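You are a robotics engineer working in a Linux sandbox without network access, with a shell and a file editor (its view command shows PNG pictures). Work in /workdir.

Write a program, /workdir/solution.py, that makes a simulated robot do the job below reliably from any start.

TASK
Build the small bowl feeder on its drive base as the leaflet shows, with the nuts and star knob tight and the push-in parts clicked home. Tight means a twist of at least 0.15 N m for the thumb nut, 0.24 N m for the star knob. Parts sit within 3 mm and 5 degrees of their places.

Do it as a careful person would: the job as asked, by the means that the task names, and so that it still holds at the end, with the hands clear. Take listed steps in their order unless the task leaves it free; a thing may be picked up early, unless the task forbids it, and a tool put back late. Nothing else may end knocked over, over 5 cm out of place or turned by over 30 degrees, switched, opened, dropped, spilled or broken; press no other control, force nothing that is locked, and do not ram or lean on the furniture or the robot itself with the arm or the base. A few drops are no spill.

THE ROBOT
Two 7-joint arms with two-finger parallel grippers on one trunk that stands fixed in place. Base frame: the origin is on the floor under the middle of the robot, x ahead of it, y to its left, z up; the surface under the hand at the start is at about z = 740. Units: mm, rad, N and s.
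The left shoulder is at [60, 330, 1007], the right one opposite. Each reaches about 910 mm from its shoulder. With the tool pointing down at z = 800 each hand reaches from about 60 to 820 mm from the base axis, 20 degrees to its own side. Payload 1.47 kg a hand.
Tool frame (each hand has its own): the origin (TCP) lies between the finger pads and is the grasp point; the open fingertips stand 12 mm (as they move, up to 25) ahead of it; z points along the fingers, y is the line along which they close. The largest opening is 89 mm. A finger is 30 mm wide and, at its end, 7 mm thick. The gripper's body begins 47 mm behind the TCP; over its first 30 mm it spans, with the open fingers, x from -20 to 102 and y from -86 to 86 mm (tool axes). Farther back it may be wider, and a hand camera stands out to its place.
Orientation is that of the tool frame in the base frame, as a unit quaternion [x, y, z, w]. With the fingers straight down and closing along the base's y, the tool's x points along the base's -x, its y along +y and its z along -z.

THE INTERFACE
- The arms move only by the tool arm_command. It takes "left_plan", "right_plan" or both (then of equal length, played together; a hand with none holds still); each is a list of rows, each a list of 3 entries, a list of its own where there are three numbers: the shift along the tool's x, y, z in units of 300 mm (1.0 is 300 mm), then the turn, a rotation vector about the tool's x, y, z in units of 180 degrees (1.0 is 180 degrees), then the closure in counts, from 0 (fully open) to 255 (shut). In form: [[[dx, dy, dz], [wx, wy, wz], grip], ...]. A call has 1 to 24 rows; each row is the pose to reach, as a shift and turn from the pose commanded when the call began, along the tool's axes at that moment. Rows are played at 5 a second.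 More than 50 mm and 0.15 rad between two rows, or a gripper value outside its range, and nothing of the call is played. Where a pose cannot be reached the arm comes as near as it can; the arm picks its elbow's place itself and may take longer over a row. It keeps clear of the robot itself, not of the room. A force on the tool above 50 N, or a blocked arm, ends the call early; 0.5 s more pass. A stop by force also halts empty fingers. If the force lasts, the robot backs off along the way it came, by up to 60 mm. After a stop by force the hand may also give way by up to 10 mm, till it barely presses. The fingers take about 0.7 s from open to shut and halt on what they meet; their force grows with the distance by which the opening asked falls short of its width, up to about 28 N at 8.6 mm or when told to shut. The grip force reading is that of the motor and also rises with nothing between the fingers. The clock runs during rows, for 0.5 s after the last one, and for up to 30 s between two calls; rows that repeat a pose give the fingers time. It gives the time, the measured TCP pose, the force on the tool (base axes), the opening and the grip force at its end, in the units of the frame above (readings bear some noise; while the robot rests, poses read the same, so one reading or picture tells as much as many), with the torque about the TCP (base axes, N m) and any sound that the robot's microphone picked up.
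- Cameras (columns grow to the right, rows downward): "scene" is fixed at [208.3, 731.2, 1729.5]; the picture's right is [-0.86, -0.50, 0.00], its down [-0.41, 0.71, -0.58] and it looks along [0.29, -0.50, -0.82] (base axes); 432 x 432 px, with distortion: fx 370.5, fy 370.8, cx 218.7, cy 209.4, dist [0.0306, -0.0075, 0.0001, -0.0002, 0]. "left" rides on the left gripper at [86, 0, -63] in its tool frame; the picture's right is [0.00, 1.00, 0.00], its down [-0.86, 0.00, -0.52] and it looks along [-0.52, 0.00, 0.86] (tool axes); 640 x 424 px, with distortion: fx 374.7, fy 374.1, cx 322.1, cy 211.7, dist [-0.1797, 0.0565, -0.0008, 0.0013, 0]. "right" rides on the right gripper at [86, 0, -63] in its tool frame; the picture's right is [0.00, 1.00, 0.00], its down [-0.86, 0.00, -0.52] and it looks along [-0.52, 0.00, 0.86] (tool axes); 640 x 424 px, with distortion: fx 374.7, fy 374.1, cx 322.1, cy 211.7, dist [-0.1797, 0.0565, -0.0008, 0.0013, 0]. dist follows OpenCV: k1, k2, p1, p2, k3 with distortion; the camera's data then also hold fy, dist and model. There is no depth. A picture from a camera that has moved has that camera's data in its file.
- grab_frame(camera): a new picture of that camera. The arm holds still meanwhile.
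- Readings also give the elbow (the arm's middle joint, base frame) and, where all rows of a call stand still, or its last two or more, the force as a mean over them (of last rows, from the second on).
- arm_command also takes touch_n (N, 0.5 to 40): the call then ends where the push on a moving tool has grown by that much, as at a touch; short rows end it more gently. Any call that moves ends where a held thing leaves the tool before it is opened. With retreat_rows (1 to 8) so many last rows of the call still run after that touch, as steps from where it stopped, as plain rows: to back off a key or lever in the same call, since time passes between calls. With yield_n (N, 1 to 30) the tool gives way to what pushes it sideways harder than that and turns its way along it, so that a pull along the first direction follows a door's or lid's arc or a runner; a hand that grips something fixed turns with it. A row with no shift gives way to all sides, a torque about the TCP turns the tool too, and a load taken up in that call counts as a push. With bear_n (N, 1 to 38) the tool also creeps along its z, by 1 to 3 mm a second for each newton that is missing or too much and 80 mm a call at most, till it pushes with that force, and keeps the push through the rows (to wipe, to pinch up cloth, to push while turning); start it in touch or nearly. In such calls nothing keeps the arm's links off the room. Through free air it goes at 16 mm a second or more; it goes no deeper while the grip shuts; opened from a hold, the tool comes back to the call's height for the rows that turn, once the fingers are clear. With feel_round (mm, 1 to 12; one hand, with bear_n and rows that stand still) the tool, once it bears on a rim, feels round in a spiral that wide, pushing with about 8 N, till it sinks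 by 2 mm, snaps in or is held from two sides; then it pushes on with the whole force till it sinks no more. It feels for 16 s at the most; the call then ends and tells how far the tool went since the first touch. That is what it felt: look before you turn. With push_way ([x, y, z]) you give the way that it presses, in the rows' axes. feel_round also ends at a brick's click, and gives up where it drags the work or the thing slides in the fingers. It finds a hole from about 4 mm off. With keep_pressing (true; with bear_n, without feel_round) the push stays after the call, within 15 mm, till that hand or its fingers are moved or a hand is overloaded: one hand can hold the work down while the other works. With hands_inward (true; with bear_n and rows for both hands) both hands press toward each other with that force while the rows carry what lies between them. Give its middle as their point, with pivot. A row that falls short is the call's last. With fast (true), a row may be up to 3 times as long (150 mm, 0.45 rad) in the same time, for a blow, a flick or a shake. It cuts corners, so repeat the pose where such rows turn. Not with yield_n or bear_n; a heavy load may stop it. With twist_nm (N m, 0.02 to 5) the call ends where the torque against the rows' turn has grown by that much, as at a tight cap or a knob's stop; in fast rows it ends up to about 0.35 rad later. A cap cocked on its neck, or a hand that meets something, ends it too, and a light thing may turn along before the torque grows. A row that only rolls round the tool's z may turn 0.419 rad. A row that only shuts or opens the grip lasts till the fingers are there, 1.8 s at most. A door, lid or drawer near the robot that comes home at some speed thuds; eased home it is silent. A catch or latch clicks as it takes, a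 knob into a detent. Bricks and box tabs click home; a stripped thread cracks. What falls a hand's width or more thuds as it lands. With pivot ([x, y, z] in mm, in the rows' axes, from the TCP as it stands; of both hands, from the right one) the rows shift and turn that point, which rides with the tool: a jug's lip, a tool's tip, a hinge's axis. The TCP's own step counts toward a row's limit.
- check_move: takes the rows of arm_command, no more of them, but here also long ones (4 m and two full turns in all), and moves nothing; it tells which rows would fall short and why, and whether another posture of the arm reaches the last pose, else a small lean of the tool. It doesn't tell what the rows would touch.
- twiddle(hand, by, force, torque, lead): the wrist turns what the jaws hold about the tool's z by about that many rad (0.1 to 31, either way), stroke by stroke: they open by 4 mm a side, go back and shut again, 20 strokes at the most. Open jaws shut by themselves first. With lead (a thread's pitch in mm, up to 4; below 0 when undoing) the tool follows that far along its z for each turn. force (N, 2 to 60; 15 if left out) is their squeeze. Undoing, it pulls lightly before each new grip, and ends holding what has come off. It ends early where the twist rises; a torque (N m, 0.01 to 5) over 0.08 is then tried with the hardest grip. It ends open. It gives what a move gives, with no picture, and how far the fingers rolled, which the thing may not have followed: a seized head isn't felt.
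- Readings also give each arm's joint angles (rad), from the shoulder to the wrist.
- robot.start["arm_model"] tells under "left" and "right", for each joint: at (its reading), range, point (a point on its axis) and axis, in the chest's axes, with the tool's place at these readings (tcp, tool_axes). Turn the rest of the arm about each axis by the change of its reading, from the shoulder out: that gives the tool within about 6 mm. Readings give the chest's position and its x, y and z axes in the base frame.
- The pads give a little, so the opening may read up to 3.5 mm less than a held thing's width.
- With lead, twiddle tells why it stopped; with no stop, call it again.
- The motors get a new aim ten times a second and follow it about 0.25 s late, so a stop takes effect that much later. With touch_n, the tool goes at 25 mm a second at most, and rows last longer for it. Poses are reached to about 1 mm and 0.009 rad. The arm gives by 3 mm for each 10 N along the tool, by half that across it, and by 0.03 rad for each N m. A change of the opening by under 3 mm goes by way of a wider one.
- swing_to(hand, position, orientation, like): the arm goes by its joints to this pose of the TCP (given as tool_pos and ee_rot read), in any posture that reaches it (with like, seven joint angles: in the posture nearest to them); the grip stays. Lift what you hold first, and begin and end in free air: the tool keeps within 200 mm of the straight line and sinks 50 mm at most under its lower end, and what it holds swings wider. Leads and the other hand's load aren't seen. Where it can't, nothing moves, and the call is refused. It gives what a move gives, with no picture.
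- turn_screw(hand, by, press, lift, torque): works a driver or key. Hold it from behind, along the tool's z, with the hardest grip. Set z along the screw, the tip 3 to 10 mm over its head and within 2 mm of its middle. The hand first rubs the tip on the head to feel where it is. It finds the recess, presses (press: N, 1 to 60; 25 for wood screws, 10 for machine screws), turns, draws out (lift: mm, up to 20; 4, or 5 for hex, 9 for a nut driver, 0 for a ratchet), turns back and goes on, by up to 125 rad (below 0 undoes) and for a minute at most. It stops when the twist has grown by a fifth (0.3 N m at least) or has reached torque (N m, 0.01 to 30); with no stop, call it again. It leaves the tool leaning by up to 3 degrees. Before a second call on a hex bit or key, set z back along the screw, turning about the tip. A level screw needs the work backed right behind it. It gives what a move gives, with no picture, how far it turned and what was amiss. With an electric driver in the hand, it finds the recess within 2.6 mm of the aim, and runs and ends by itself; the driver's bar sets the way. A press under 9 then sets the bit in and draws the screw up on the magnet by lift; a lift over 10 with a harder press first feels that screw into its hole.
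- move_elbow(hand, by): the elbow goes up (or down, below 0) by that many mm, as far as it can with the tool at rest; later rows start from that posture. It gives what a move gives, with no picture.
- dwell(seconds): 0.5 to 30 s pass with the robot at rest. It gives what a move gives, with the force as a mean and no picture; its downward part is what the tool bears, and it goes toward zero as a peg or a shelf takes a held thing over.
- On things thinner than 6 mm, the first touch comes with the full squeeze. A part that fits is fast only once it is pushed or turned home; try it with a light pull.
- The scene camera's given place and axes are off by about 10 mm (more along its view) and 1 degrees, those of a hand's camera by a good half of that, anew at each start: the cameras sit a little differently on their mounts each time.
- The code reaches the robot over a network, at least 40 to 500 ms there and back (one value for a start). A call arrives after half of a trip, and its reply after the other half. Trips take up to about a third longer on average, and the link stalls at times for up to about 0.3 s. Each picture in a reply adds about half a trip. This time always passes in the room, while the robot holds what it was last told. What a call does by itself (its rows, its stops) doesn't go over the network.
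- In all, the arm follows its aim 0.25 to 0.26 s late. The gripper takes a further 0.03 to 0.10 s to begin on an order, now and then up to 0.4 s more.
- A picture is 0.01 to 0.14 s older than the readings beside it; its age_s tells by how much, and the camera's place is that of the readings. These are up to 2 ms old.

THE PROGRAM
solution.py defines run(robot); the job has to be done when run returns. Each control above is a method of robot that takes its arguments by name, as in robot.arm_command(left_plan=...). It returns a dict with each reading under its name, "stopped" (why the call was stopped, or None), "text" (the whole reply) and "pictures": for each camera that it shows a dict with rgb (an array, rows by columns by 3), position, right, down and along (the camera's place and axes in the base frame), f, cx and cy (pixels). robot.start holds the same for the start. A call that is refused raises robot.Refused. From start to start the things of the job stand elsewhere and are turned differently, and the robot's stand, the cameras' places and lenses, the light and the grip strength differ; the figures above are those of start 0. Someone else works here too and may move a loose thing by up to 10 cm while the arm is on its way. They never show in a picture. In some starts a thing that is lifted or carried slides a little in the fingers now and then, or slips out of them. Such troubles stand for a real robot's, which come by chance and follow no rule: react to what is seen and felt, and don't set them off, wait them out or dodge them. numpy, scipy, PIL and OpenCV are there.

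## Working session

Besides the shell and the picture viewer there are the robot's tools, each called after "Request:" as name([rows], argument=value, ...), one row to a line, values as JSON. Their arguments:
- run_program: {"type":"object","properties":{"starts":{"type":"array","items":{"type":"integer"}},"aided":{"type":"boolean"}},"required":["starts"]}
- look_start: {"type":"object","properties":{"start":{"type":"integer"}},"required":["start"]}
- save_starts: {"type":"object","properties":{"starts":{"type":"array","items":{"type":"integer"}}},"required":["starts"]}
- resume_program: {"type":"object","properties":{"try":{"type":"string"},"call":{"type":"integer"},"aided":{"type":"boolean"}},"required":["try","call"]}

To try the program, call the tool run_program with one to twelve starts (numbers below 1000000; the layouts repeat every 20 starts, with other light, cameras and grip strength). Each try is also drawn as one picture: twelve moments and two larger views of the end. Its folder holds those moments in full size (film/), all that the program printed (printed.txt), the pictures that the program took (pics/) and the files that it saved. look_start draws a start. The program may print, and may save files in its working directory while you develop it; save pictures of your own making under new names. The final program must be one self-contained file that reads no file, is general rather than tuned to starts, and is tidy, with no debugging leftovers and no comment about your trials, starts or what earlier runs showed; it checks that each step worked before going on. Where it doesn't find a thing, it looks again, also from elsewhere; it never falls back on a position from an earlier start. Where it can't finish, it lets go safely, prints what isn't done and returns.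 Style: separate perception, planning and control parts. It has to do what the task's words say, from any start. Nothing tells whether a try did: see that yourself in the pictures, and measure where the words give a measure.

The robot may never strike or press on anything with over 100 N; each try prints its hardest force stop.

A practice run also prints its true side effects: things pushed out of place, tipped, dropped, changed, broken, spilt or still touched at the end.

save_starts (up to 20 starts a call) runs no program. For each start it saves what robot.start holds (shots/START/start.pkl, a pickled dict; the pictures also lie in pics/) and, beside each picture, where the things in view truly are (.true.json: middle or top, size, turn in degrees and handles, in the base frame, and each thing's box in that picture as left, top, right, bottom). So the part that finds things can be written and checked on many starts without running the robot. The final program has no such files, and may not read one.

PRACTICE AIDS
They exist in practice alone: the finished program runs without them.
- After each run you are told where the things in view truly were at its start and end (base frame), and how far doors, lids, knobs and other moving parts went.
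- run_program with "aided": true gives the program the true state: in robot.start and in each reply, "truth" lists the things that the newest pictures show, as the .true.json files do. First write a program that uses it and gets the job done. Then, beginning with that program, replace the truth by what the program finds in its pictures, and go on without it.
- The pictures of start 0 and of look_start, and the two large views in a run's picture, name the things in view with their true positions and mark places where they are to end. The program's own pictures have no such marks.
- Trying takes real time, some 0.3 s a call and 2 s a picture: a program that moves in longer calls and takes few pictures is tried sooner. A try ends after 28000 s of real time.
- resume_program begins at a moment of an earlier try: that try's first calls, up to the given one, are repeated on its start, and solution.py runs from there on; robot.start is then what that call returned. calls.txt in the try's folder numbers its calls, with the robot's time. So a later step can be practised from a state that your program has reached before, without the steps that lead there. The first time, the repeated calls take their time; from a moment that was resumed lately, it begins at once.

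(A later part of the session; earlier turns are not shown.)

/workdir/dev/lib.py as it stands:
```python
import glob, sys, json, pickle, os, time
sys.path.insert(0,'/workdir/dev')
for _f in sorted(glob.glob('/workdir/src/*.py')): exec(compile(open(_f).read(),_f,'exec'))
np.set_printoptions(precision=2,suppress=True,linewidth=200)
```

```bash
cd /workdir && cat src/70_hand* src/80_bench*
```

```text
# ======================================================================================
# Control
# ======================================================================================

class Trouble(Exception):
    """Something that did not work out as planned."""


class Slipped(Trouble):
    """A part has left the fingers."""


class Stuck(Exception):
    """The job cannot go on."""


class Link:
    """The robot, its latest readings, and whether the last catch that it heard took or let go."""

    def __init__(self, robot):
        self.robot, self.reading, self.latched = robot, robot.start, False

    def call(self, control, **arguments):
        try:
            self.reading = getattr(self.robot, control)(**arguments)
        except self.robot.Refused as refusal:
            raise Trouble(f"{control} was refused: {refusal}") from refusal
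        for sound in re.findall("snap|pop", str(self.reading.get("heard"))):
            self.latched = sound == "snap"
        return self.reading


class Hand:
    """One arm with its gripper and its camera."""
    SHUT = 255
    GIVE = 0.15             # mm by which the arm yields sideways for each newton

    def __init__(self, link, side):
        self.link, self.side = link, side
        chest = np.eye(4)
        chest[:3] = np.c_[np.transpose(link.reading["chest axes"]), link.reading["chest position"]]
        self.arm = Arm(link.reading["arm_model"][side], chest)
        self.camera = Camera()
        self.closure = 0
        self.load = None        # the part in the fingers, with its pose in the tool's frame

    def read(self, name):
        return self.link.reading[f"{self.side}_{name}"]

    @property
    def tool(self):
        return pose(self.read("tool_pos"), Rotation.from_quat(self.read("ee_rot")).as_rotvec())

    @property
    def opening(self):
        return self.read("gripper_width")

    def look(self):
        picture = self.link.robot.grab_frame(camera=self.side)["pictures"][self.side]
        return View(picture, self.camera, self.tool, self.opening)

    def play(self, way, **options):
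        """Passes through poses of the tool, and tells whether nothing stopped it."""
        for first in range(0, len(way), 23):
            into = inverse(self.tool)
            rows = [[((into @ tool)[:3, 3] / 300).tolist(), (rotation_vector(into @ tool) / PI).tolist(), self.closure]
                    for tool in way[first:first + 23]]
            stopped = self.link.call("arm_command", **{f"{self.side}_plan": rows}, **options)["stopped"]
            if self.load and (self.opening < 1.5 or "left the tool" in str(stopped)):
                raise Slipped(f"the {self.load.shape.name} slipped out of the fingers")
            if stopped:
                return False
        return True

    def follow(self, *legs):
        """Goes through free air, with a short halt after each leg so as not to cut the corner."""
        way, end = [], self.tool
        for leg in legs:
            rows = paced([end, *leg], 24 if self.load else 44)
            way, end = way + rows + rows[-1:] * (len(rows) > 1), rows[-1]
        if not self.play(way) or distance(self.tool, end) > 10:
            raise Trouble(f"the {self.side} arm did not get through: {self.link.reading['stopped'] or 'out of reach'}")

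    def settle(self, goal):
        """Corrects the pose till the readings show the goal."""
        for _ in range(3):
            if distance(self.tool, goal) < 0.3 and np.linalg.norm(rotation_vector(inverse(self.tool) @ goal)) < 0.004:
                break
            self.play(straight(self.tool, goal, 20) + [goal])

    def feel(self, goal, force, step):
        """Goes straight towards a pose till it meets that much force; tells whether it met none."""
        return self.play(straight(self.tool, goal, step), touch_n=force)

    def swing(self, goal):
        """Goes to a pose by the joints, which also brings the elbow back up."""
        self.link.call("swing_to", hand=self.side, position=goal[:3, 3].tolist(), like=self.arm.solve(goal[None])[0][0].tolist(),
                       orientation=Rotation.from_matrix(goal[:3, :3]).as_quat().tolist())

    def aim_fingers(self, opening):
        self.closure = int(np.clip(round(self.SHUT * (1 - opening / FULL_OPENING)), 0, self.SHUT))

    def set_fingers(self, opening):
        self.aim_fingers(opening)
        self.play([self.tool])

    def approach(self, goal):
        """Brings the empty fingers to a pose along their own line, minding any touch."""
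        lined_up = backed_off(goal, -place(inverse(goal), self.tool[:3, 3])[2])
        if distance(self.tool, lined_up) > 1.5:
            self.follow([lined_up])
        if self.feel(goal, 5, 5.0):
            self.settle(goal)
        elif distance(self.tool, goal) > 1.5:
            self.follow([lined_up])
            raise Trouble("the fingers met something on their way in")

    def grip(self, shape, grasp, goal):
        """Shuts the fingers, which have been brought to a goal, on a part."""
        self.set_fingers(0)
        if abs(self.opening - grasp.pinch.width) > 2.5 + 0.08 * grasp.pinch.width:
            width = self.opening
            self.let_go(grasp)
            raise Trouble(f"the fingers shut to {width:.0f} mm, which does not fit the {shape.name}")
        miss = inverse(self.tool) @ goal
        self.load = Thing(shape, pose(miss[:3, 3] * [1, 0, 1], rotation_vector(miss) * [0, 1, 0]) @ inverse(grasp.pose))

    def let_go(self, grasp):
        """Opens the fingers and draws them back clear of the part."""
        self.load = None
        self.set_fingers(grasp.opening)
        self.follow([backed_off(self.tool, grasp.standoff)])

    def push(self, goal, force):
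        """Pushes down to a little below a pose's height, giving way to what presses from the side."""
        sideways = np.array(self.read("ft_force")) * [1, 1, 0]
        way = self.GIVE * sideways * (np.linalg.norm(sideways) > 2.5) + (goal[2, 3] - 2 - 0.3 * force - self.tool[2, 3]) * UP
        self.feel(shifted(self.tool, way), force, 1.5)

    def insert(self, seat, step):
        """Lowers the load into its seat; where it lands on the rim, tries again a little to the side."""
        goal = seat @ inverse(self.load.pose)

        def height():
            return self.tool[2, 3] - goal[2, 3]
        for hop in np.vstack([[0, 0, 0], circle(0.9, 0, sides=5), circle(1.9, 0, sides=10)]):
            self.settle(shifted(goal, hop + max(step.entry + 2.5, min(height(), step.passage + 3)) * UP))
            if height() > 25:
                self.feel(shifted(goal, hop + 12 * UP), 3, 4.0)
            if height() < 25:
                self.feel(shifted(goal, hop - 2 * UP), 3, 2.5)
            if step.entry - 4 < height() < step.entry - 1 and not step.pitch:
                self.push(goal, 5)
            if height() < step.entry - 2.3:
                break
            self.follow([shifted(self.tool, 2.5 * UP)])
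        else:
            raise Trouble(f"the {step.shape.name} did not find its seat")
        for force in () if step.pitch else (8, 12, 16, 20):
            if self.link.latched if step.clicks else force > 8 and height() < 1.2:
                break
            self.push(goal, force)

    def press(self, goal):
        """Presses with shut fingertips, which stand just over a part, till it clicks."""
        self.feel(shifted(goal, -2 * UP), 3, 3.0)
        for force in (12, 20, 30):
            if not self.link.latched:
                self.push(goal, force)

    def screw(self, home, step):
        """Turns a part between the open fingers till it is tight; home is where the tool will then be."""
        height = self.tool[2, 3] - home[2, 3]
        for _ in range(5):
            reply = self.link.call("twiddle", hand=self.side, by=20.0, lead=step.pitch, torque=step.torque)
            self.aim_fingers(self.opening)
            if reply["stopped"]:
                return "torque" in reply["stopped"]
            height = max(0.0, height - step.pitch * abs(reply["fingers rolled"]) / (2 * PI))
            self.settle(pointing_down(home[:3, 3] + height * UP, tool_yaw(self.tool)))
        return False
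# ======================================================================================
# The job
# ======================================================================================

class Bench:
    """What is known of the table and the things on it, and the looks that keep it true."""
    ROOM = np.array([[200.0, -800.0], [1060.0, 800.0]])
    # Parts are sought from the most telling to the least; those that look alike are sought together.
    GROUPS = [(FULL_RACK, BOWL, PLATE, COIL), (SPRING, SWITCH, RAIL, CONE), (RELAY, STAR, NUT, KNOB, SENSOR, FUSE)]

    def __init__(self, hands):
        self.hands, self.table, self.things, self.base = hands, self.ROOM, [], None

    def known(self, *apart):
        return [thing for thing in self.things if not thing.lost and thing not in apart]

    def route(self, hand, goal, opening):
        obstacles = Obstacles(self.known())
        for headroom in (120, 40):
            way = plan_route(hand.arm, obstacles, self.table, hand.tool, goal, round(max(opening, hand.opening)), None, headroom)
            if way is not None:
                return way
        return None

    def travel(self, hand, goal, opening=FULL_OPENING):
        """Takes an empty hand to a pose, once the other is out of the way."""
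        for other in self.hands:
            if other is not hand:
                self.park(other)
        self.go(hand, goal, opening)

    def go(self, hand, goal, opening):
        way = self.route(hand, goal, opening)
        if way is None:
            raise Trouble(f"the {hand.side} hand has no clear way")
        if distance(hand.tool, way[0]) > 15 and opening > hand.opening + 15:
            hand.follow(way[:1])
        hand.aim_fingers(opening)
        if abs(hand.read("joint angles")[2]) > 0.45:
            hand.follow(way[:1], way[1:])
            hand.swing(way[-1])
            hand.follow([goal])
        else:
            hand.follow(way[:1], way[1:], [goal])

    def park(self, hand):
        if distance(hand.tool, hand.arm.waiting) > 20:
            try:
                self.go(hand, hand.arm.waiting, hand.opening)
            except Trouble:
                hand.play(straight(hand.tool, shifted(hand.tool, (TABLE_Z + 300 - hand.tool[2, 3]) * UP), 5), touch_n=10)
                hand.swing(hand.arm.waiting)

    def overview(self):
        """Pictures of the whole table from above everything on it."""
        views = []
        for hand in self.hands:
            for y, facing in ((386, 1), (66, 1), (254, -1), (574, -1)):
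                self.travel(hand, pointing_down([510, y * hand.arm.side, 1080], facing * hand.arm.side * PI / 2))
                views.append(hand.look())
        return views

    def looks_at(self, target, span, rolls=(2.1, 0.0, -2.1), hands=None, clear=False):
        """Pictures of a point from several sides, each by the first hand that can; if asked, only with a clear sight."""
        views, known = [], self.known()
        hands = hands or sorted(self.hands, key=lambda hand: np.linalg.norm(hand.arm.shoulder - target))
        for roll in rolls:
            choices = ((hand, tool) for hand in hands for turned in (0, 0.45, -0.45)
                       for tool in viewpoints(hand.arm, Obstacles(known), target, span, roll * hand.arm.side + turned)
                       if not (clear and any(hidden(target[None], (tool @ MOUNT)[:3, 3], thing)[0] for thing in known))
                       and self.route(hand, tool, FULL_OPENING) is not None)
            for hand, tool in itertools.islice(choices, 1):
                self.travel(hand, tool)
                views.append(hand.look())
        return views

    def second_looks(self):
        """Pictures of the table's quarters from other sides than in the overview."""
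        corners = self.table.mean(0) + np.ptp(self.table, axis=0) * np.array([[-1, 1], [1, 1], [1, -1], [-1, -1]]) / [5, 4]
        return [view for corner in corners for view in self.looks_at(np.r_[corner, TABLE_Z], 400, (2.5, -0.5))]

    def find_base(self):
        """Finds the table and the drive base, and learns from the base how the cameras sit. Gives the pictures."""
        views = []
        for looks in (self.overview, self.second_looks):
            views += looks()
            table, leaflet = find_bench(views)
            self.table, self.things = self.ROOM if table is None else table, [leaflet] if leaflet else []
            for self.base in Search(views, self.table, self.things).find({BASE: 1}, self.table, enough=0.2):
                calibrate([self.base], views, [], (16, 10, 6, 2))
                block_over = Thing(Shape("tall things", [block(*np.ptp(self.table, axis=0), 0, 185, "any")], "any"),
                                   upright(*self.table.mean(0), TABLE_Z))
                self.things += [block_over]
                for hand in self.hands[::-1]:
                    views += self.looks_at(place(self.base.pose, (-10, -45, 0)), 350, hands=[hand])
                calibrate([self.base], views, [], (16, 10, 6, 4, 2, 1.5, 1))
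                self.table, leaflet = find_bench(views)
                self.things = [self.base, leaflet] if leaflet else [self.base]
                return views
        raise Trouble("the drive base is nowhere to be seen")

    def survey(self):
        """Finds all that is on the table. A part that is not seen stays on the list as lost."""
        views, lacking = self.find_base(), {FULL_RACK: 1, **LOOSE}
        for looks in (list, self.second_looks):
            if any(lacking.values()):
                views += looks()
                search = Search(views, self.table, self.things)
                for group in self.GROUPS:
                    for thing in search.find({shape: lacking[shape] for shape in group if lacking[shape]}, self.table):
                        self.things.append(thing)
                        lacking[thing.shape] -= 1
        calibrate([thing for thing in self.things if thing.shape.plain], views,
                  [thing for thing in self.things if not thing.shape.plain], (2, 1, 1))
        for rack in [thing for thing in self.things if thing.shape is FULL_RACK]:
            rack.shape = RACK
            self.things += [Thing(shape, rack.pose @ at) for shape, at in IN_RACK]
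        missing = [shape for shape, _ in IN_RACK] * lacking.pop(FULL_RACK) + [shape for shape in lacking for _ in range(lacking[shape])]
        self.things += [Thing(shape, upright(*self.table.mean(0), TABLE_Z), lost=True) for shape in missing]

    def relocate(self, part):
        """Looks for a lost part: round where it was last known, from more sides, and then all over the table."""
        last = np.r_[part.middle[:2].clip(self.table[0] + 60, self.table[1] - 60), TABLE_Z + 30]
        near = np.array([last[:2] - 220, last[:2] + 220]).clip(*self.table)
        views, feeder = [], place(self.base.pose, (0, -50, 60))
        for looks, area in ((partial(self.looks_at, last, 340), near),
                            (partial(self.looks_at, last, 400, (-1.1, 1.1), self.hands[::-1]), self.table),
                            (self.overview, self.table), (self.second_looks, self.table),
                            (partial(self.looks_at, feeder, 260, (2.5, 1.5, 0.5, -0.5, -1.5, -2.5)), self.table)):
            views += looks()
            self.check_neighbours(views, last)
            for found in Search(views, self.table, self.known()).find({part.shape: 1}, area, standing=False, enough=0.25):
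                if not (found.standing and found.score > Search.SURE):
                    views += self.looks_at(found.middle, 220, clear=True)
                    found = Search(best_views(views, found, 5), self.table, self.known()).identify(part.shape, found.middle, False)
                if found.score > 0.36:
                    part.pose, part.lost = found.pose, False
                    return
        raise Trouble(f"the {part.shape.name} is nowhere to be seen")

    def check_neighbours(self, views, spot):
        """Marks parts round a spot as lost if the pictures show that they have been knocked away."""
        for thing in self.known():
            if thing.shape in PINCHES and np.hypot(*(thing.middle - spot)[:2]) < 200:
                seen = refine(thing, best_views(views, thing, 3), self.known(thing), np.array([1, 1, 1, 0, 0, 0.02]), doubts=(2, 1))
                thing.lost = seen.seen > 250 and seen.score < 0.17

    def confirm(self, part, hand):
        """Looks at a part that the hand is about to grip, and corrects its pose. Gives the correction."""
        views, others = [hand.look()], self.known(part)
        if part.standing:
            seen = refine(part, views, others, doubts=(8, 4, 2, 1.5, 1, 1))
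        else:
            seen = refine(part, views, others, np.array([2, 2, 0, 0, 0, 0]), pose(part.middle))
        if seen.score < 0.3:
            part.lost = True
            raise Trouble(f"the {part.shape.name} is not where it was")
        correction, part.pose = seen.pose @ inverse(part.pose), seen.pose
        return correction
```

```bash
cd /workdir && cat src/85_builder* && cat dev/spy.py dev/tr.sh dev/build.py
```

```text
class Builder:
    """Works through the leaflet. Each round looks at where the step's part is and does what comes next for it."""
    ROUNDS = 14             # for any one step
    AWKWARD = 7.0           # the cost above which a part is rather set down on the way

    def __init__(self, robot):
        self.link = Link(robot)
        self.hands = {hand.arm: hand for hand in (Hand(self.link, side) for side in ("left", "right"))}
        self.bench, self.steps = Bench(list(self.hands.values())), leaflet_steps()
        self.parts, self.fast = {}, set()       # each step's part; the steps whose part has clicked or is tight
        self.failures, self.staged = [], None

    def undone(self):
        return [step for step in self.steps if step not in self.parts or not self.parts[step].fitted or self.parts[step].lost]

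    def build(self):
        for hand in self.hands.values():
            hand.swing(hand.arm.waiting)
        self.bench.survey()
        rounds = Counter()
        while self.undone():
            step = self.undone()[0]
            rounds[step] += 1
            if rounds[step] > self.ROUNDS:
                raise Trouble(f"the {step.shape.name} could not be fitted")
            part = self.part_for(step)
            if part.lost:
                part.fitted = False
                self.fast.discard(step)
                self.bench.relocate(part)
            try:
                self.advance(step, part)
            except Trouble as trouble:
                print(f"{step.shape.name}: {trouble}; trying again")

    def part_for(self, step):
        if step not in self.parts:
            spare = [thing for thing in self.bench.things if thing.shape is step.shape and thing not in self.parts.values()]
            self.parts[step] = min(spare, key=lambda thing: (thing.lost, distance(thing.pose, self.seat(step))))
            self.failures, self.link.latched = [], False
        return self.parts[step]

    def seat(self, step):
        """Where a step's part belongs, given where the parts under it really are."""
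        seat = self.bench.base.pose @ step.seat
        if not step.rests_on:
            return seat
        tops = [under.shape.corners[under.shape.corners[:, 2] > 0.5 * under.shape.height] for under in step.rests_on]
        ideal = np.vstack([place(self.bench.base.pose @ under.seat, top) for under, top in zip(step.rests_on, tops)])
        real = np.vstack([place(self.parts[under].pose, top) for under, top in zip(step.rests_on, tops)])
        turn = Rotation.align_vectors(real - real.mean(0), ideal - ideal.mean(0))[0]
        position = real.mean(0) + turn.apply(seat[:3, 3] - ideal.mean(0))
        return upright(*position[:2], seat[2, 3], yaw_of(turn.as_matrix() @ seat[:3, :3]))

    def progress(self, step, part):
        """Whether a part has entered its seat, and whether it is home."""
        seat = self.seat(step)
        *aside, height = part.pose[:3, 3] - seat[:3, 3]
        angle = np.arccos(part.pose[2, 2].clip(-1, 1)) if step.pitch else part.deviation(seat)[1]
        entered = np.hypot(*aside) < 3.5 and -3 < height < step.entry - 1.5 and angle < 0.2
        return entered, entered and np.hypot(*aside) < 2.2 and abs(height) < 2 and angle < 0.07

    def advance(self, step, part):
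        entered, home = self.progress(step, part)
        if step.clicks and self.link.latched:
            self.fast.add(step)
        if home and (step in self.fast or not (step.clicks or step.pitch)):
            part.fitted, part.pose = True, self.aligned(step, part.pose)
            print(f"{step.shape.name}: fitted")
        elif entered and step.pitch:
            self.tighten(step, part)
        elif entered and step.clicks:
            self.press_home(step, part)
        else:
            self.transfer(step, part)

    def aligned(self, step, actual):
        """Of the poses that look like the actual one, that nearest to the step's seat."""
        turn = yaw_of(self.seat(step)) - yaw_of(actual)
        return actual @ upright(yaw=turn - (wrap(turn, 2 * PI / step.shape.fold) if step.shape.fold else 0))

    def planner(self, part):
        return Planner(list(self.hands), self.bench.table, self.bench.known(part), self.failures)

    def carry_route(self, part, plan, start, rise):
        load = self.hands[plan.arm].load or Thing(part.shape, inverse(plan.grasp.pose))
        return plan_route(plan.arm, Obstacles(self.bench.known(part)), self.bench.table, start, shifted(plan.goal, rise * UP),
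                          round(plan.grasp.pinch.width), load)

    def workable(self, part, plans, rise, dearest=np.inf):
        """The first of the plans for which there are ways to the part and from there to its goal."""
        for plan in itertools.islice(itertools.takewhile(lambda plan: plan.cost < dearest, plans), 25):
            hand, hover = self.hands[plan.arm], backed_off(plan.pick, plan.grasp.standoff)
            if (self.carry_route(part, plan, plan.pick, rise) is not None
                    and (hand.load or self.bench.route(hand, hover, plan.grasp.opening) is not None)):
                return plan
        return None

    def transfer(self, step, part):
        """Takes a part to its seat or, if it cannot go there as it lies, stands it on open table."""
        planner, seat, rise = self.planner(part), self.seat(step), max(step.entry, step.passage) + 14
        slender = part.shape.height > 150
        direct = partial(self.workable, part, rise=rise)
        plan = None
        if part.standing or slender or self.progress(step, part)[0]:
            plan = direct(planner.to_seat(part, seat), dearest=np.inf if slender or self.staged is part else self.AWKWARD)
        to_seat = plan is not None
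        plan = plan or self.workable(part, planner.to_table(part, seat), 14)
        if plan is None:
            plan, to_seat = direct(planner.to_seat(part, seat)), True
        if plan is None:
            part.lost = True
            raise Trouble("there is no way to grip it")
        hand, sagging = self.hands[plan.arm], np.hypot(*(part.middle - plan.pick[:3, 3])[:2]) > 40
        self.pick_up(part, plan)
        try:
            if to_seat:
                self.try_seat(step, part, plan, rise, sagging)
            if hand.load:
                self.set_down(step, part, None if to_seat else plan, plan.grasp, hand)
        except Slipped:
            part.pose, part.lost, hand.load = hand.tool @ hand.load.pose, True, None
            raise

    def pick_up(self, part, plan):
        hand, grasp = self.hands[plan.arm], plan.grasp
        self.failures.append(plan.pick)
        self.bench.travel(hand, backed_off(plan.pick, grasp.standoff), grasp.opening)
        goal = self.bench.confirm(part, hand) @ plan.pick
        if distance(goal, plan.pick) > 4:
            self.failures.pop()
            raise Trouble("it has been moved")
        hand.approach(goal)
        hand.grip(part.shape, grasp, goal)
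        self.failures.pop()
        self.link.latched = False

    def carry(self, part, plan, rise, sagging):
        """Carries the load to a little over its goal, and looks how it hangs in the fingers there."""
        hand = self.hands[plan.arm]
        way = self.carry_route(part, plan, hand.tool, rise)
        if way is None:
            raise Trouble("there is no way to carry it")
        hand.follow(way[:1], way[1:], [shifted(plan.goal, rise * UP)])
        view = hand.look()
        seen = refine_held(hand.load, view, sagging)
        if seen.score > 0.22:
            hand.load = seen
        return view

    def try_seat(self, step, part, plan, rise, sagging):
        """Carries the load to its seat and fits it there; if that fails it stays in the hand."""
        hand = self.hands[plan.arm]
        turn = inverse(self.seat(step)) @ plan.goal @ inverse(plan.grasp.pose)
        try:
            view = self.carry(part, plan, rise, sagging)
            self.remeasure(view, part, [Thing(part.shape, hand.tool @ hand.load.pose)])
            hand.insert(self.seat(step) @ turn, step)
        except Slipped:
            raise
        except Trouble as trouble:
            print(f"{step.shape.name}: {trouble}; setting it down")
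            self.failures.append(plan.goal)
            return
        part.pose = hand.tool @ hand.load.pose
        hand.let_go(plan.grasp)
        self.inspect(step, part, hand)

    def set_down(self, step, part, plan, grasp, hand):
        """Stands the load on the table, by a plan or wherever there is room."""
        if plan is None:
            part.pose = hand.tool @ inverse(grasp.pose)
            plan = self.workable(part, self.planner(part).to_table(replace(part), self.seat(step), (hand, grasp)), 14)
        if plan is None:
            raise Stuck(f"there is nowhere to put the {part.shape.name} down")
        self.carry(part, plan, 14, False)
        hand.feel(shifted(plan.goal, -1 * UP), 2.5, 2.5)
        released = hand.tool @ hand.load.pose
        part.pose, self.staged = released, part
        hand.let_go(grasp)
        part.pose = upright(*released[:2, 3], TABLE_Z, yaw_of(released))
        seen = refine(part, [hand.look()], self.bench.known(part), doubts=(12, 6, 3, 2, 1.5, 1, 1))
        part.pose, part.lost = seen.pose, released[2, 2] < 0.9 or seen.score < 0.42

    def remeasure(self, view, part, covers=()):
        """Corrects the poses of the fitted parts that others are still to rest on."""
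        for under in {under for step in self.undone() for under in step.rests_on} - set(self.undone()):
            thing = self.parts[under]
            seen = refine_seated(thing, view, self.bench.known(thing, *[part] * len(covers)) + list(covers))
            if seen.score > 0.33 and seen.seen > 200 and distance(seen.pose, thing.pose) < 2.5:
                thing.pose = seen.pose

    def inspect(self, step, part, hand):
        """Looks how a part sits that has just been let go of in its seat."""
        view, seat, others = hand.look(), self.seat(step), self.bench.known(part)
        level = replace(part, pose=upright(*seat[:3, 3], yaw_of(part.pose)))
        turns = [level] + [replace(level, pose=level.pose @ upright(yaw=turn)) for turn in (0.35, -0.35) if step.pitch and part.shape.fold]
        seen = max((refine_height(turned, view, others, (part.pose[2, 3] - seat[2, 3], 0, 6)) for turned in turns),
                   key=lambda fit: fit.score)
        if abs(seen.pose[2, 3] - seat[2, 3]) < 1.8:
            seen.pose[2, 3] = seat[2, 3]
        seen = refine_seated(seen, view, others)
        part.pose, part.lost = seen.pose, seen.score < 0.27
        self.remeasure(view, part)

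    def from_above(self, part, tools, grasp):
        """Brings the best hand over the best of some upright poses of the tool, and gives both."""
        stances = self.planner(part).stances(tools, grasp, list(self.hands))
        choices = sorted(((cost + 0.3 * abs(wrist) + distance(self.hands[arm].tool, tool) / 300, arm, tool)
                          for arm in stances for tool, cost, wrist in stances[arm]), key=lambda choice: choice[0])
        for _, arm, tool in choices:
            hand, hover = self.hands[arm], backed_off(tool, grasp.standoff)
            if self.bench.route(hand, hover, grasp.opening) is not None:
                self.bench.travel(hand, hover, grasp.opening)
                return hand, tool
        raise Trouble("no hand gets at it")

    def tighten(self, step, part):
        """Screws down a part that sits on its stud."""
        seat, pinch = self.seat(step), PINCHES[part.shape][0]
        grasp = Grasp(part.shape, pinch, pointing_down(pinch.point + (fingertip(pinch.width) - pinch.depth + 1.5) * UP, 0), 0)
        at = upright(*seat[:2, 3], part.pose[2, 3], yaw_of(part.pose))
        hand, tool = self.from_above(part, at @ symmetries(part.shape) @ grasp.pose, grasp)
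        hand.approach(tool)
        if hand.screw(shifted(tool, seat[:3, 3] - at[:3, 3]), step):
            self.fast.add(step)
        part.pose = upright(*seat[:3, 3], yaw_of(hand.tool @ inverse(grasp.pose)))
        hand.follow([backed_off(hand.tool, grasp.standoff)])
        self.inspect(step, part, hand)

    def press_home(self, step, part):
        """Presses on a part that has entered its seat but has not clicked."""
        seat, top = self.seat(step), (0, 0, part.shape.height)
        grasp = Grasp(part.shape, Pinch(top, "round", 0, 0), pointing_down(top + fingertip(0) * UP, 0), 0)
        hand, tool = self.from_above(part, upright(*part.pose[:3, 3]) @ symmetries(KNOB) @ grasp.pose, grasp)
        hand.press(shifted(tool, (seat[2, 3] - part.pose[2, 3]) * UP))
        hand.follow([backed_off(hand.tool, grasp.standoff)])
        hand.set_fingers(60)
        self.inspect(step, part, hand)

    def withdraw(self):
        """Lowers whatever a hand still holds till it rests, lets go, and takes both hands away."""
        for hand in self.hands.values():
            with suppress(Trouble):
                if hand.load:
                    hand.feel(shifted(hand.tool, (TABLE_Z - hand.tool[2, 3]) * UP), 3, 4.0)
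            with suppress(Trouble):
                if hand.load:
                    hand.load = None
                    hand.set_fingers(hand.opening + SPARE_OPENING)
                self.bench.park(hand)


def run(robot):
    builder = Builder(robot)
    try:
        builder.build()
    except (Trouble, Stuck) as trouble:
        print(f"Stopping: {trouble}.")
    builder.withdraw()
    undone = [step.shape.name for step in builder.undone()]
    print("Not fitted: " + ", ".join(undone) + "." if undone else "The feeder is built.")
# ---- dev only: logging ----
import pickle, json, time, traceback, builtins
np.set_printoptions(precision=2,suppress=True,linewidth=200)
LOG=open('trace.txt','w'); B=[None]; NP=[0]; META=[]; NC=[0]
def note(*a): builtins.print('%4d %5.0f'%(NC[0],B[0].link.reading['t'] if B[0] else 0),*a,file=LOG,flush=True)
def print(*a):
    note('##',*a)
    if not str(a[0]).endswith(': fitted'): builtins.print('%.0f'%B[0].link.reading['t'],*a)
def wrapm(cls,name,after=None,before=None):
    f=getattr(cls,name) if cls else globals()[name]
    def g(*a,**k):
        if before: before(*a,**k)
        r=f(*a,**k)
        if after: after(r,*a,**k)
        return r
    setattr(cls,name,g) if cls else globals().__setitem__(name,g)
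def st(): 
    b=B[0].bench; return dict(table=b.table,things=[(t.shape.name,t.pose.copy(),t.fitted,t.lost) for t in b.things],offs={h.side:h.camera.offset for h in b.hands})
def pz(T): return '%s tilt %.0f yaw %.0f'%((T[:3,3]-[0,0,740]).round(1),np.degrees(np.arccos(T[2,2].clip(-1,1))),np.degrees(yaw_of(T)))
def _call(r,s,c,**a):
    NC[0]+=1
    if r.get('heard') or (r.get('stopped') and 'as much as' not in r['stopped']) or c=='twiddle': note('   call',c,r.get('heard'),(r.get('stopped') or '')[:90],r.get('fingers rolled',''))
    if 'short' in r['text']: note('   TEXT',[l for l in r['text'].split('\n') if 'short' in l])
wrapm(Link,'call',_call)
def _look(v,h):
    NC[0]+=1; NP[0]+=1; META.append(dict(hand=h.side,tool=h.tool,opening=h.opening,load=h.load and (h.load.shape.name,h.load.pose),call=NC[0],truth=TRUTH[0],**st())); pickle.dump(META,open('meta.pkl','wb'))
wrapm(Hand,'look',_look)
wrapm(Builder,'__init__',lambda r,s,robot:B.__setitem__(0,s))
wrapm(Bench,'survey',lambda r,s:note('survey',s.table.ravel(),' '.join('%s %.2f%s'%(t.shape.name.split()[-1],t.score,' LOST'*bool(t.lost)) for t in s.things),pz(s.base.pose)))
wrapm(Bench,'confirm',lambda r,s,p,h:note('  confirm',p.shape.name,'pic',NP[0],(p.middle-place(inverse(r),p.middle)).round(1),'%.2f'%LAST[0].score))
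wrapm(Bench,'relocate',lambda r,s,p:(note('  relocated',p.shape.name,pz(p.pose),'pic',NP[0]),builtins.print('   found',pz(p.pose))),lambda s,p:note('  relocate',p.shape.name,'pic',NP[0]+1,pz(p.pose)))
LAST=[None]; wrapm(None,'refine',lambda r,*a,**k:LAST.__setitem__(0,r))
wrapm(Search,'identify',lambda r,s,shape,spot,standing:standing or note('    identify',shape.name,pz(r.pose),'%.2f'%r.score))
wrapm(None,'refine_held',lambda r,l,v,sag:note('  held pic',NP[0],(r.pose-l.pose)[:3,3].round(1),np.degrees(rotation_vector(r.pose@inverse(l.pose))).round(1),'%.2f'%r.score,int(r.seen)))
wrapm(None,'refine_seated',lambda r,t,v,o:note('    seated',t.shape.name,'pic',NP[0],(r.middle-t.middle).round(1),'%.2f'%r.score,int(r.seen)))
wrapm(None,'refine_height',lambda r,t,v,o,rises:o and note('    height %.1f (%.1f) %.2f'%(r.pose[2,3]-t.pose[2,3],rises[0],r.score)))
def lean(T): return round(np.degrees(np.arccos(-T[2,2].clip(-1,1)))*np.sign(-T[2,0] or 1))
wrapm(Builder,'pick_up',lambda r,s,p,pl:note('  gripped',s.hands[pl.arm].opening),lambda s,p,pl:note('pick',p.shape.name,pz(p.pose),s.hands[pl.arm].side,'cost %.1f grip %.1f lean %d -> %d'%(pl.cost,pl.grasp.cost,lean(pl.pick),lean(pl.goal)),'to',pz(pl.goal@inverse(pl.grasp.pose))))
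GOAL=[None]
def _feel(r,h,goal,force,step):
    if GOAL[0] is not None: note('    feel',force,(h.tool-GOAL[0])[:3,3].round(1),'F',h.read('ft_force'),'w',h.opening,'latched'*h.link.latched)
wrapm(Hand,'feel',_feel)
wrapm(Hand,'insert',lambda *a:GOAL.__setitem__(0,None),lambda h,seat,step:GOAL.__setitem__(0,seat@inverse(h.load.pose)))
wrapm(Hand,'press',lambda *a:GOAL.__setitem__(0,None),lambda h,goal:GOAL.__setitem__(0,goal))
wrapm(Builder,'inspect',lambda r,s,step,p,h:note('  inspect',(inverse(s.bench.base.pose@step.seat)@p.pose)[:3,3].round(1),'angle %.1f'%np.degrees(p.deviation(s.bench.base.pose@step.seat)[1]),'lost'*bool(p.lost),s.progress(step,p),'latched'*s.link.latched))
wrapm(Builder,'set_down',lambda r,s,step,p,*a:note('  set down',pz(p.pose),'%.2f'%LAST[0].score,'lost'*bool(p.lost)))
TRUTH=[None]
class Proxy:
    def __init__(s,r): s.r=r
    def __getattr__(s,n): return getattr(s.r,n)
    def grab_frame(s,**k):
        r=s.r.grab_frame(**k); TRUTH[0]=r.get('truth'); return r
_run=run
def run(robot):
    t0=time.time()
    try: _run(Proxy(robot))
    except Exception: note(traceback.format_exc()); builtins.print(traceback.format_exc()[-700:])
    builtins.print('calls',NC[0],'pics',NP[0],'real %.0f cpu %.0f'%(time.time()-t0,time.process_time()))
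#!/bin/bash
# tr.sh RUN from to [extra grep -v]
awk -v a=$2 -v b=$3 '$2>=a && $2<=b' runs/$1/trace.txt | sed 's/stopped in row.*//; s/np\.//g; s/  */ /g; s/call arm_command//; s/^ *//' | grep -v "${4:-XXXX}" | cut -c1-170
import glob,sys
text=''
for f in sorted(glob.glob('/workdir/src/*.py'))+sys.argv[1:]:
    text+=open(f).read().strip('\n')+'\n\n\n'
open('/workdir/solution.py','w').write(text.rstrip('\n')+'\n')
compile(text,'solution.py','exec'); print(text.count('\n'),'lines')
```

```bash
cd /workdir; cat dev/rail5.py; cat dev/off.py; cat dev/held.py; cat dev/tp.py
```

```text
from off import *
r=Run('017_start5'); v=r[len(r)]
st=pickle.load(open('/workdir/shots/5/start.pkl','rb'))
chest=np.eye(4); chest[:3]=np.c_[np.transpose(st['chest axes']),st['chest position']]
arms=[Arm(st['arm_model'][s],chest) for s in ('left','right')]
part=[t for t in v.things if t.shape is RAIL][0]; print(part.pose[:3,3],arms[1].shoulder)
others=[t for t in v.things if t is not part]
P=Planner(arms,v.m['table'],others,[])
base=[t for t in v.things if t.shape is BASE][0]; step=[s for s in leaflet_steps() if s.shape is RAIL][0]; seat=base.pose@step.seat
print([(t.shape.name,t.pose[:2,3].round()) for t in others if distance(t.pose,part.pose)<350])
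for nm,plans in (('seat',P.to_seat(part,seat)),('table',P.to_table(part,seat))):
    t0=time.time()
    for k,p in enumerate(itertools.islice(plans,8)):
        w=plan_route(p.arm,P.obstacles,v.m['table'],p.pick,shifted(p.goal,25*UP),38,Thing(RAIL,inverse(p.grasp.pose)))
        a=plan_route(p.arm,Obstacles(v.things),v.m['table'],p.arm.waiting,backed_off(p.pick,p.grasp.standoff),48)
        print(nm,k,'%.1f'%p.cost,p.pick[:3,2].round(2),w is not None,a is not None)
    print(time.time()-t0)
from lib import *
NAMES={'fuse carrier':FUSE,'plug-in relay':RELAY,'leaf spring pack':SPRING}
for s in [*LOOSE,PILLAR,POST]: NAMES[s.name]=s
def loadpic(f):
    p=json.load(open(f+'.json')); p['rgb']=cv2.imread(f+'.png')[:,:,::-1].copy(); return p
def loadviews(d):
    log=json.load(open(d+'/log.json'))
    fs=[f[:-4] for f in sorted(glob.glob(d+'/pics/*.png')) if not os.path.basename(f).startswith('000')]
    cams={'left':Camera(),'right':Camera()}; out=[]; truth={}
    for f,l in zip(fs,log):
        v=View(loadpic(f),cams[l['hand']],pose(l[l['hand']+'_tool_pos'],Rotation.from_quat(l[l['hand']+'_ee_rot']).as_rotvec()),l[l['hand']+'_gripper_width']); v.tag=l['tag']; v.hand=l['hand']; v.log=l; out.append(v)
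        for t in l['truth'] or []: truth[(t['name'],tuple(t['centre']))]=t
    return out,cams,list(truth.values())
def sheet(ims,cols,path,scale=1):
    ims=[cv2.resize(i,None,fx=scale,fy=scale,interpolation=cv2.INTER_CUBIC if scale>1 else cv2.INTER_AREA) for i in ims]
    h=max(i.shape[0] for i in ims); w=max(i.shape[1] for i in ims)
    ims=[cv2.copyMakeBorder(i,0,h-i.shape[0],0,w-i.shape[1],cv2.BORDER_CONSTANT) for i in ims]
    while len(ims)%cols: ims.append(np.zeros_like(ims[0]))
    cv2.imwrite(path,np.vstack([np.hstack(ims[r:r+cols]) for r in range(0,len(ims),cols)])[:,:,::-1])
def overlay(v,things,s=1,crop=None,size=300,others=None):
    uv=[v.project(edge_points(t,v,[o for o in (others if others is not None else things) if o is not t])[0]) for t in things]
    uv=np.vstack(uv+[np.zeros((0,2))])
    M=np.array([[s,0,0],[0,s,0.]]); shape=tuple((v.size*s).astype(int))
    if crop is not None:
        c=v.project(place(crop.pose,crop.shape.corners)); c=np.clip(c,0,v.size); m=(c.min(0)+c.max(0))/2; s=size/((c.max(0)-c.min(0)).max()+24)
        M=np.array([[s,0,size/2-m[0]*s],[0,s,size/2-m[1]*s]]); shape=(size,size)
    im=cv2.warpAffine((255*(v.rgb/255.)**.75).astype('u1'),M,shape,flags=cv2.INTER_CUBIC)
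    for p in uv*s+M[:,2]: cv2.circle(im,tuple(np.round(p*16).astype(int)),12,(255,0,255),-1,cv2.LINE_AA,4)
    return im
RUNS=['runs/006_start1']+sorted(glob.glob('runs/007_*'))
BYNAME={s.name:s for s in [*LOOSE,PILLAR,POST,BASE,RACK,LEAFLET]}
class Run:
    """pictures of a run with the program's state; r[n] is picture n (1-based, as in trace)"""
    def __init__(s,name):
        s.d='/workdir/runs/'+name; s.meta=pickle.load(open(s.d+'/meta.pkl','rb'))
        s.fs=[f[:-4] for f in sorted(glob.glob(s.d+'/pics/*.png'),key=lambda f:int(os.path.basename(f).split('_')[0])) if not os.path.basename(f).startswith('000')]
        s.cams={'left':Camera(),'right':Camera()}; s.v={}
        for k,(f,m) in enumerate(zip(s.fs,s.meta)):
            p=json.load(open(f+'.json')); ax=np.transpose([p['right'],p['down'],p['along']])
            s.cams[m['hand']].compare(pose(p['position'],Rotation.from_matrix(ax).as_rotvec()),m['tool'])
        for h in s.cams: s.cams[h].offset=s.meta[-1]['offs'][h]
    def __len__(s): return len(s.meta)
    def __getitem__(s,n):
        if n not in s.v:
            m=s.meta[n-1]; v=View(loadpic(s.fs[n-1]),s.cams[m['hand']],m['tool'],m['opening']); v.m=m; v.hand=m['hand']
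            v.things=[Thing(BYNAME[a],b,fitted=c,lost=d) for a,b,c,d in m['things'] if a in BYNAME]
            v.load=m['load'] and Thing(BYNAME[m['load'][0]],m['load'][1]); v.held=v.load and Thing(v.load.shape,v.tool@v.load.pose)
            s.v[n]=v
        return s.v[n]
from off import *
import re
def heldlist(runs):
    for name in runs:
        r=Run(name)
        for n in [int(m) for m in re.findall(r'held pic (\d+)',open(r.d+'/trace.txt').read())]: yield name,n,r[n]
def truth_of(v):
    c=[t for t in v.m['truth'] or [] if NAMES.get(t['name']) is v.held.shape]
    c=sorted(c,key=lambda t:np.linalg.norm(v.held.middle-t['centre']))
    return c[0] if c and np.linalg.norm(v.held.middle-c[0]['centre'])<40 else None
if __name__=='__main__':
    rows=[]
    for name,n,v in heldlist(['017_start0','017_start2','017_start5','017_start9']):
        t=truth_of(v); h=v.held
        e=(np.array(t['centre'])-h.middle)@v.tool[:3,:3] if t else np.zeros(3)*np.nan
        a=refine(h,[v],[],np.array([4,.5,4,.01,.1,.01]),v.tool,(5,3,2,1.5,1,1))
        d=inverse(v.tool)@a.pose@inverse(h.pose)@v.tool
        rows.append((h.shape.name,name[4:],n,v.hand[0],'truth',e.round(1),t and t['tilt'],'fit',((a.middle-h.middle)@v.tool[:3,:3]).round(1),np.degrees(rotation_vector(d)).round(1),'%.2f'%a.score))
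    for r in sorted(rows,key=lambda r:r[0]): print(*r)
# offline check of the planner on the true layouts
from off import *
from multiprocessing import Pool
def layout(n):
    st=pickle.load(open('shots/%d/start.pkl'%n,'rb')); chest=np.eye(4); chest[:3]=np.c_[np.transpose(st['chest axes']),st['chest position']]
    return [Arm(st['arm_model'][h],chest) for h in('left','right')]
SH={s.name:s for s in [BASE,LEAFLET,RACK,FULL_RACK,PILLAR,POST,*LOOSE]}
def scene(d):
    K=[Thing(SH[n],p) for n,p in pickle.load(open(d+'/scene.pkl','rb'))[1]]
    r=[k for k in K if k.shape is FULL_RACK][0]; r.shape=RACK; K+=[Thing(s,r.pose@at) for s,at in IN_RACK]
    c=K[0].pose[:2,3]; return K,np.array([c-[268,708],c-[268,708]+[720,1310]])
def lean(T): return round(np.degrees(np.arccos(-T[2,2].clip(-1,1)))*np.sign(-T[2,0] or 1))
def first(plans,part,K,table,tries=25):
    O=Obstacles([k for k in K if k is not part]); A=Obstacles(K)
    for n,p in enumerate(itertools.islice(plans,tries)):
        w=plan_route(p.arm,O,table,p.pick,shifted(p.goal,25*UP),round(p.grasp.pinch.width),Thing(part.shape,inverse(p.grasp.pose)))
        if w is not None and plan_route(p.arm,A,table,p.arm.waiting,backed_off(p.pick,p.grasp.standoff),p.grasp.opening) is not None: return n,p,w
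    return None,None,None
def f(d):
    arms=layout(int(d.split('start')[1])); K,table=scene(d); out=[d]
    for step in leaflet_steps():
        seat=K[0].pose@step.seat; c=[k for k in K if k.shape is step.shape and not k.fitted]
        if not c: continue
        part=min(c,key=lambda k:distance(k.pose,seat)); t0=time.time()
        P=Planner(arms,table,[k for k in K if k is not part],[]); n,p,w=first(P.to_seat(part,seat),part,K,table); txt=''
        if p is None or p.cost>8:
            txt='DIRECT %s -> stage'%(p and round(p.cost,1)); n,q,w=first(P.to_table(part,seat),part,K,table)
            if q is None: txt+=' NONE'
            else:
                txt+=' %.1f lean %d'%(q.cost,lean(q.pick)); part.pose=q.goal@inverse(q.grasp.pose); n,p,w=first(P.to_seat(part,seat),part,K,table)
        out.append('%-14s %s %s %.1fs'%(step.shape.name,txt,p and '#%d %s cost %.1f grip %.1f lean %d'%(n,'LR'[arms.index(p.arm)],p.cost,p.grasp.cost,lean(p.pick)),time.time()-t0))
        part.pose=seat; part.fitted=True
    print('\n  '.join(out))
if __name__=='__main__':
    cv2.setNumThreads(1)
    with Pool(2) as p: p.map(f,[RUNS[int(a)] for a in sys.argv[1:]] or RUNS,1)
```

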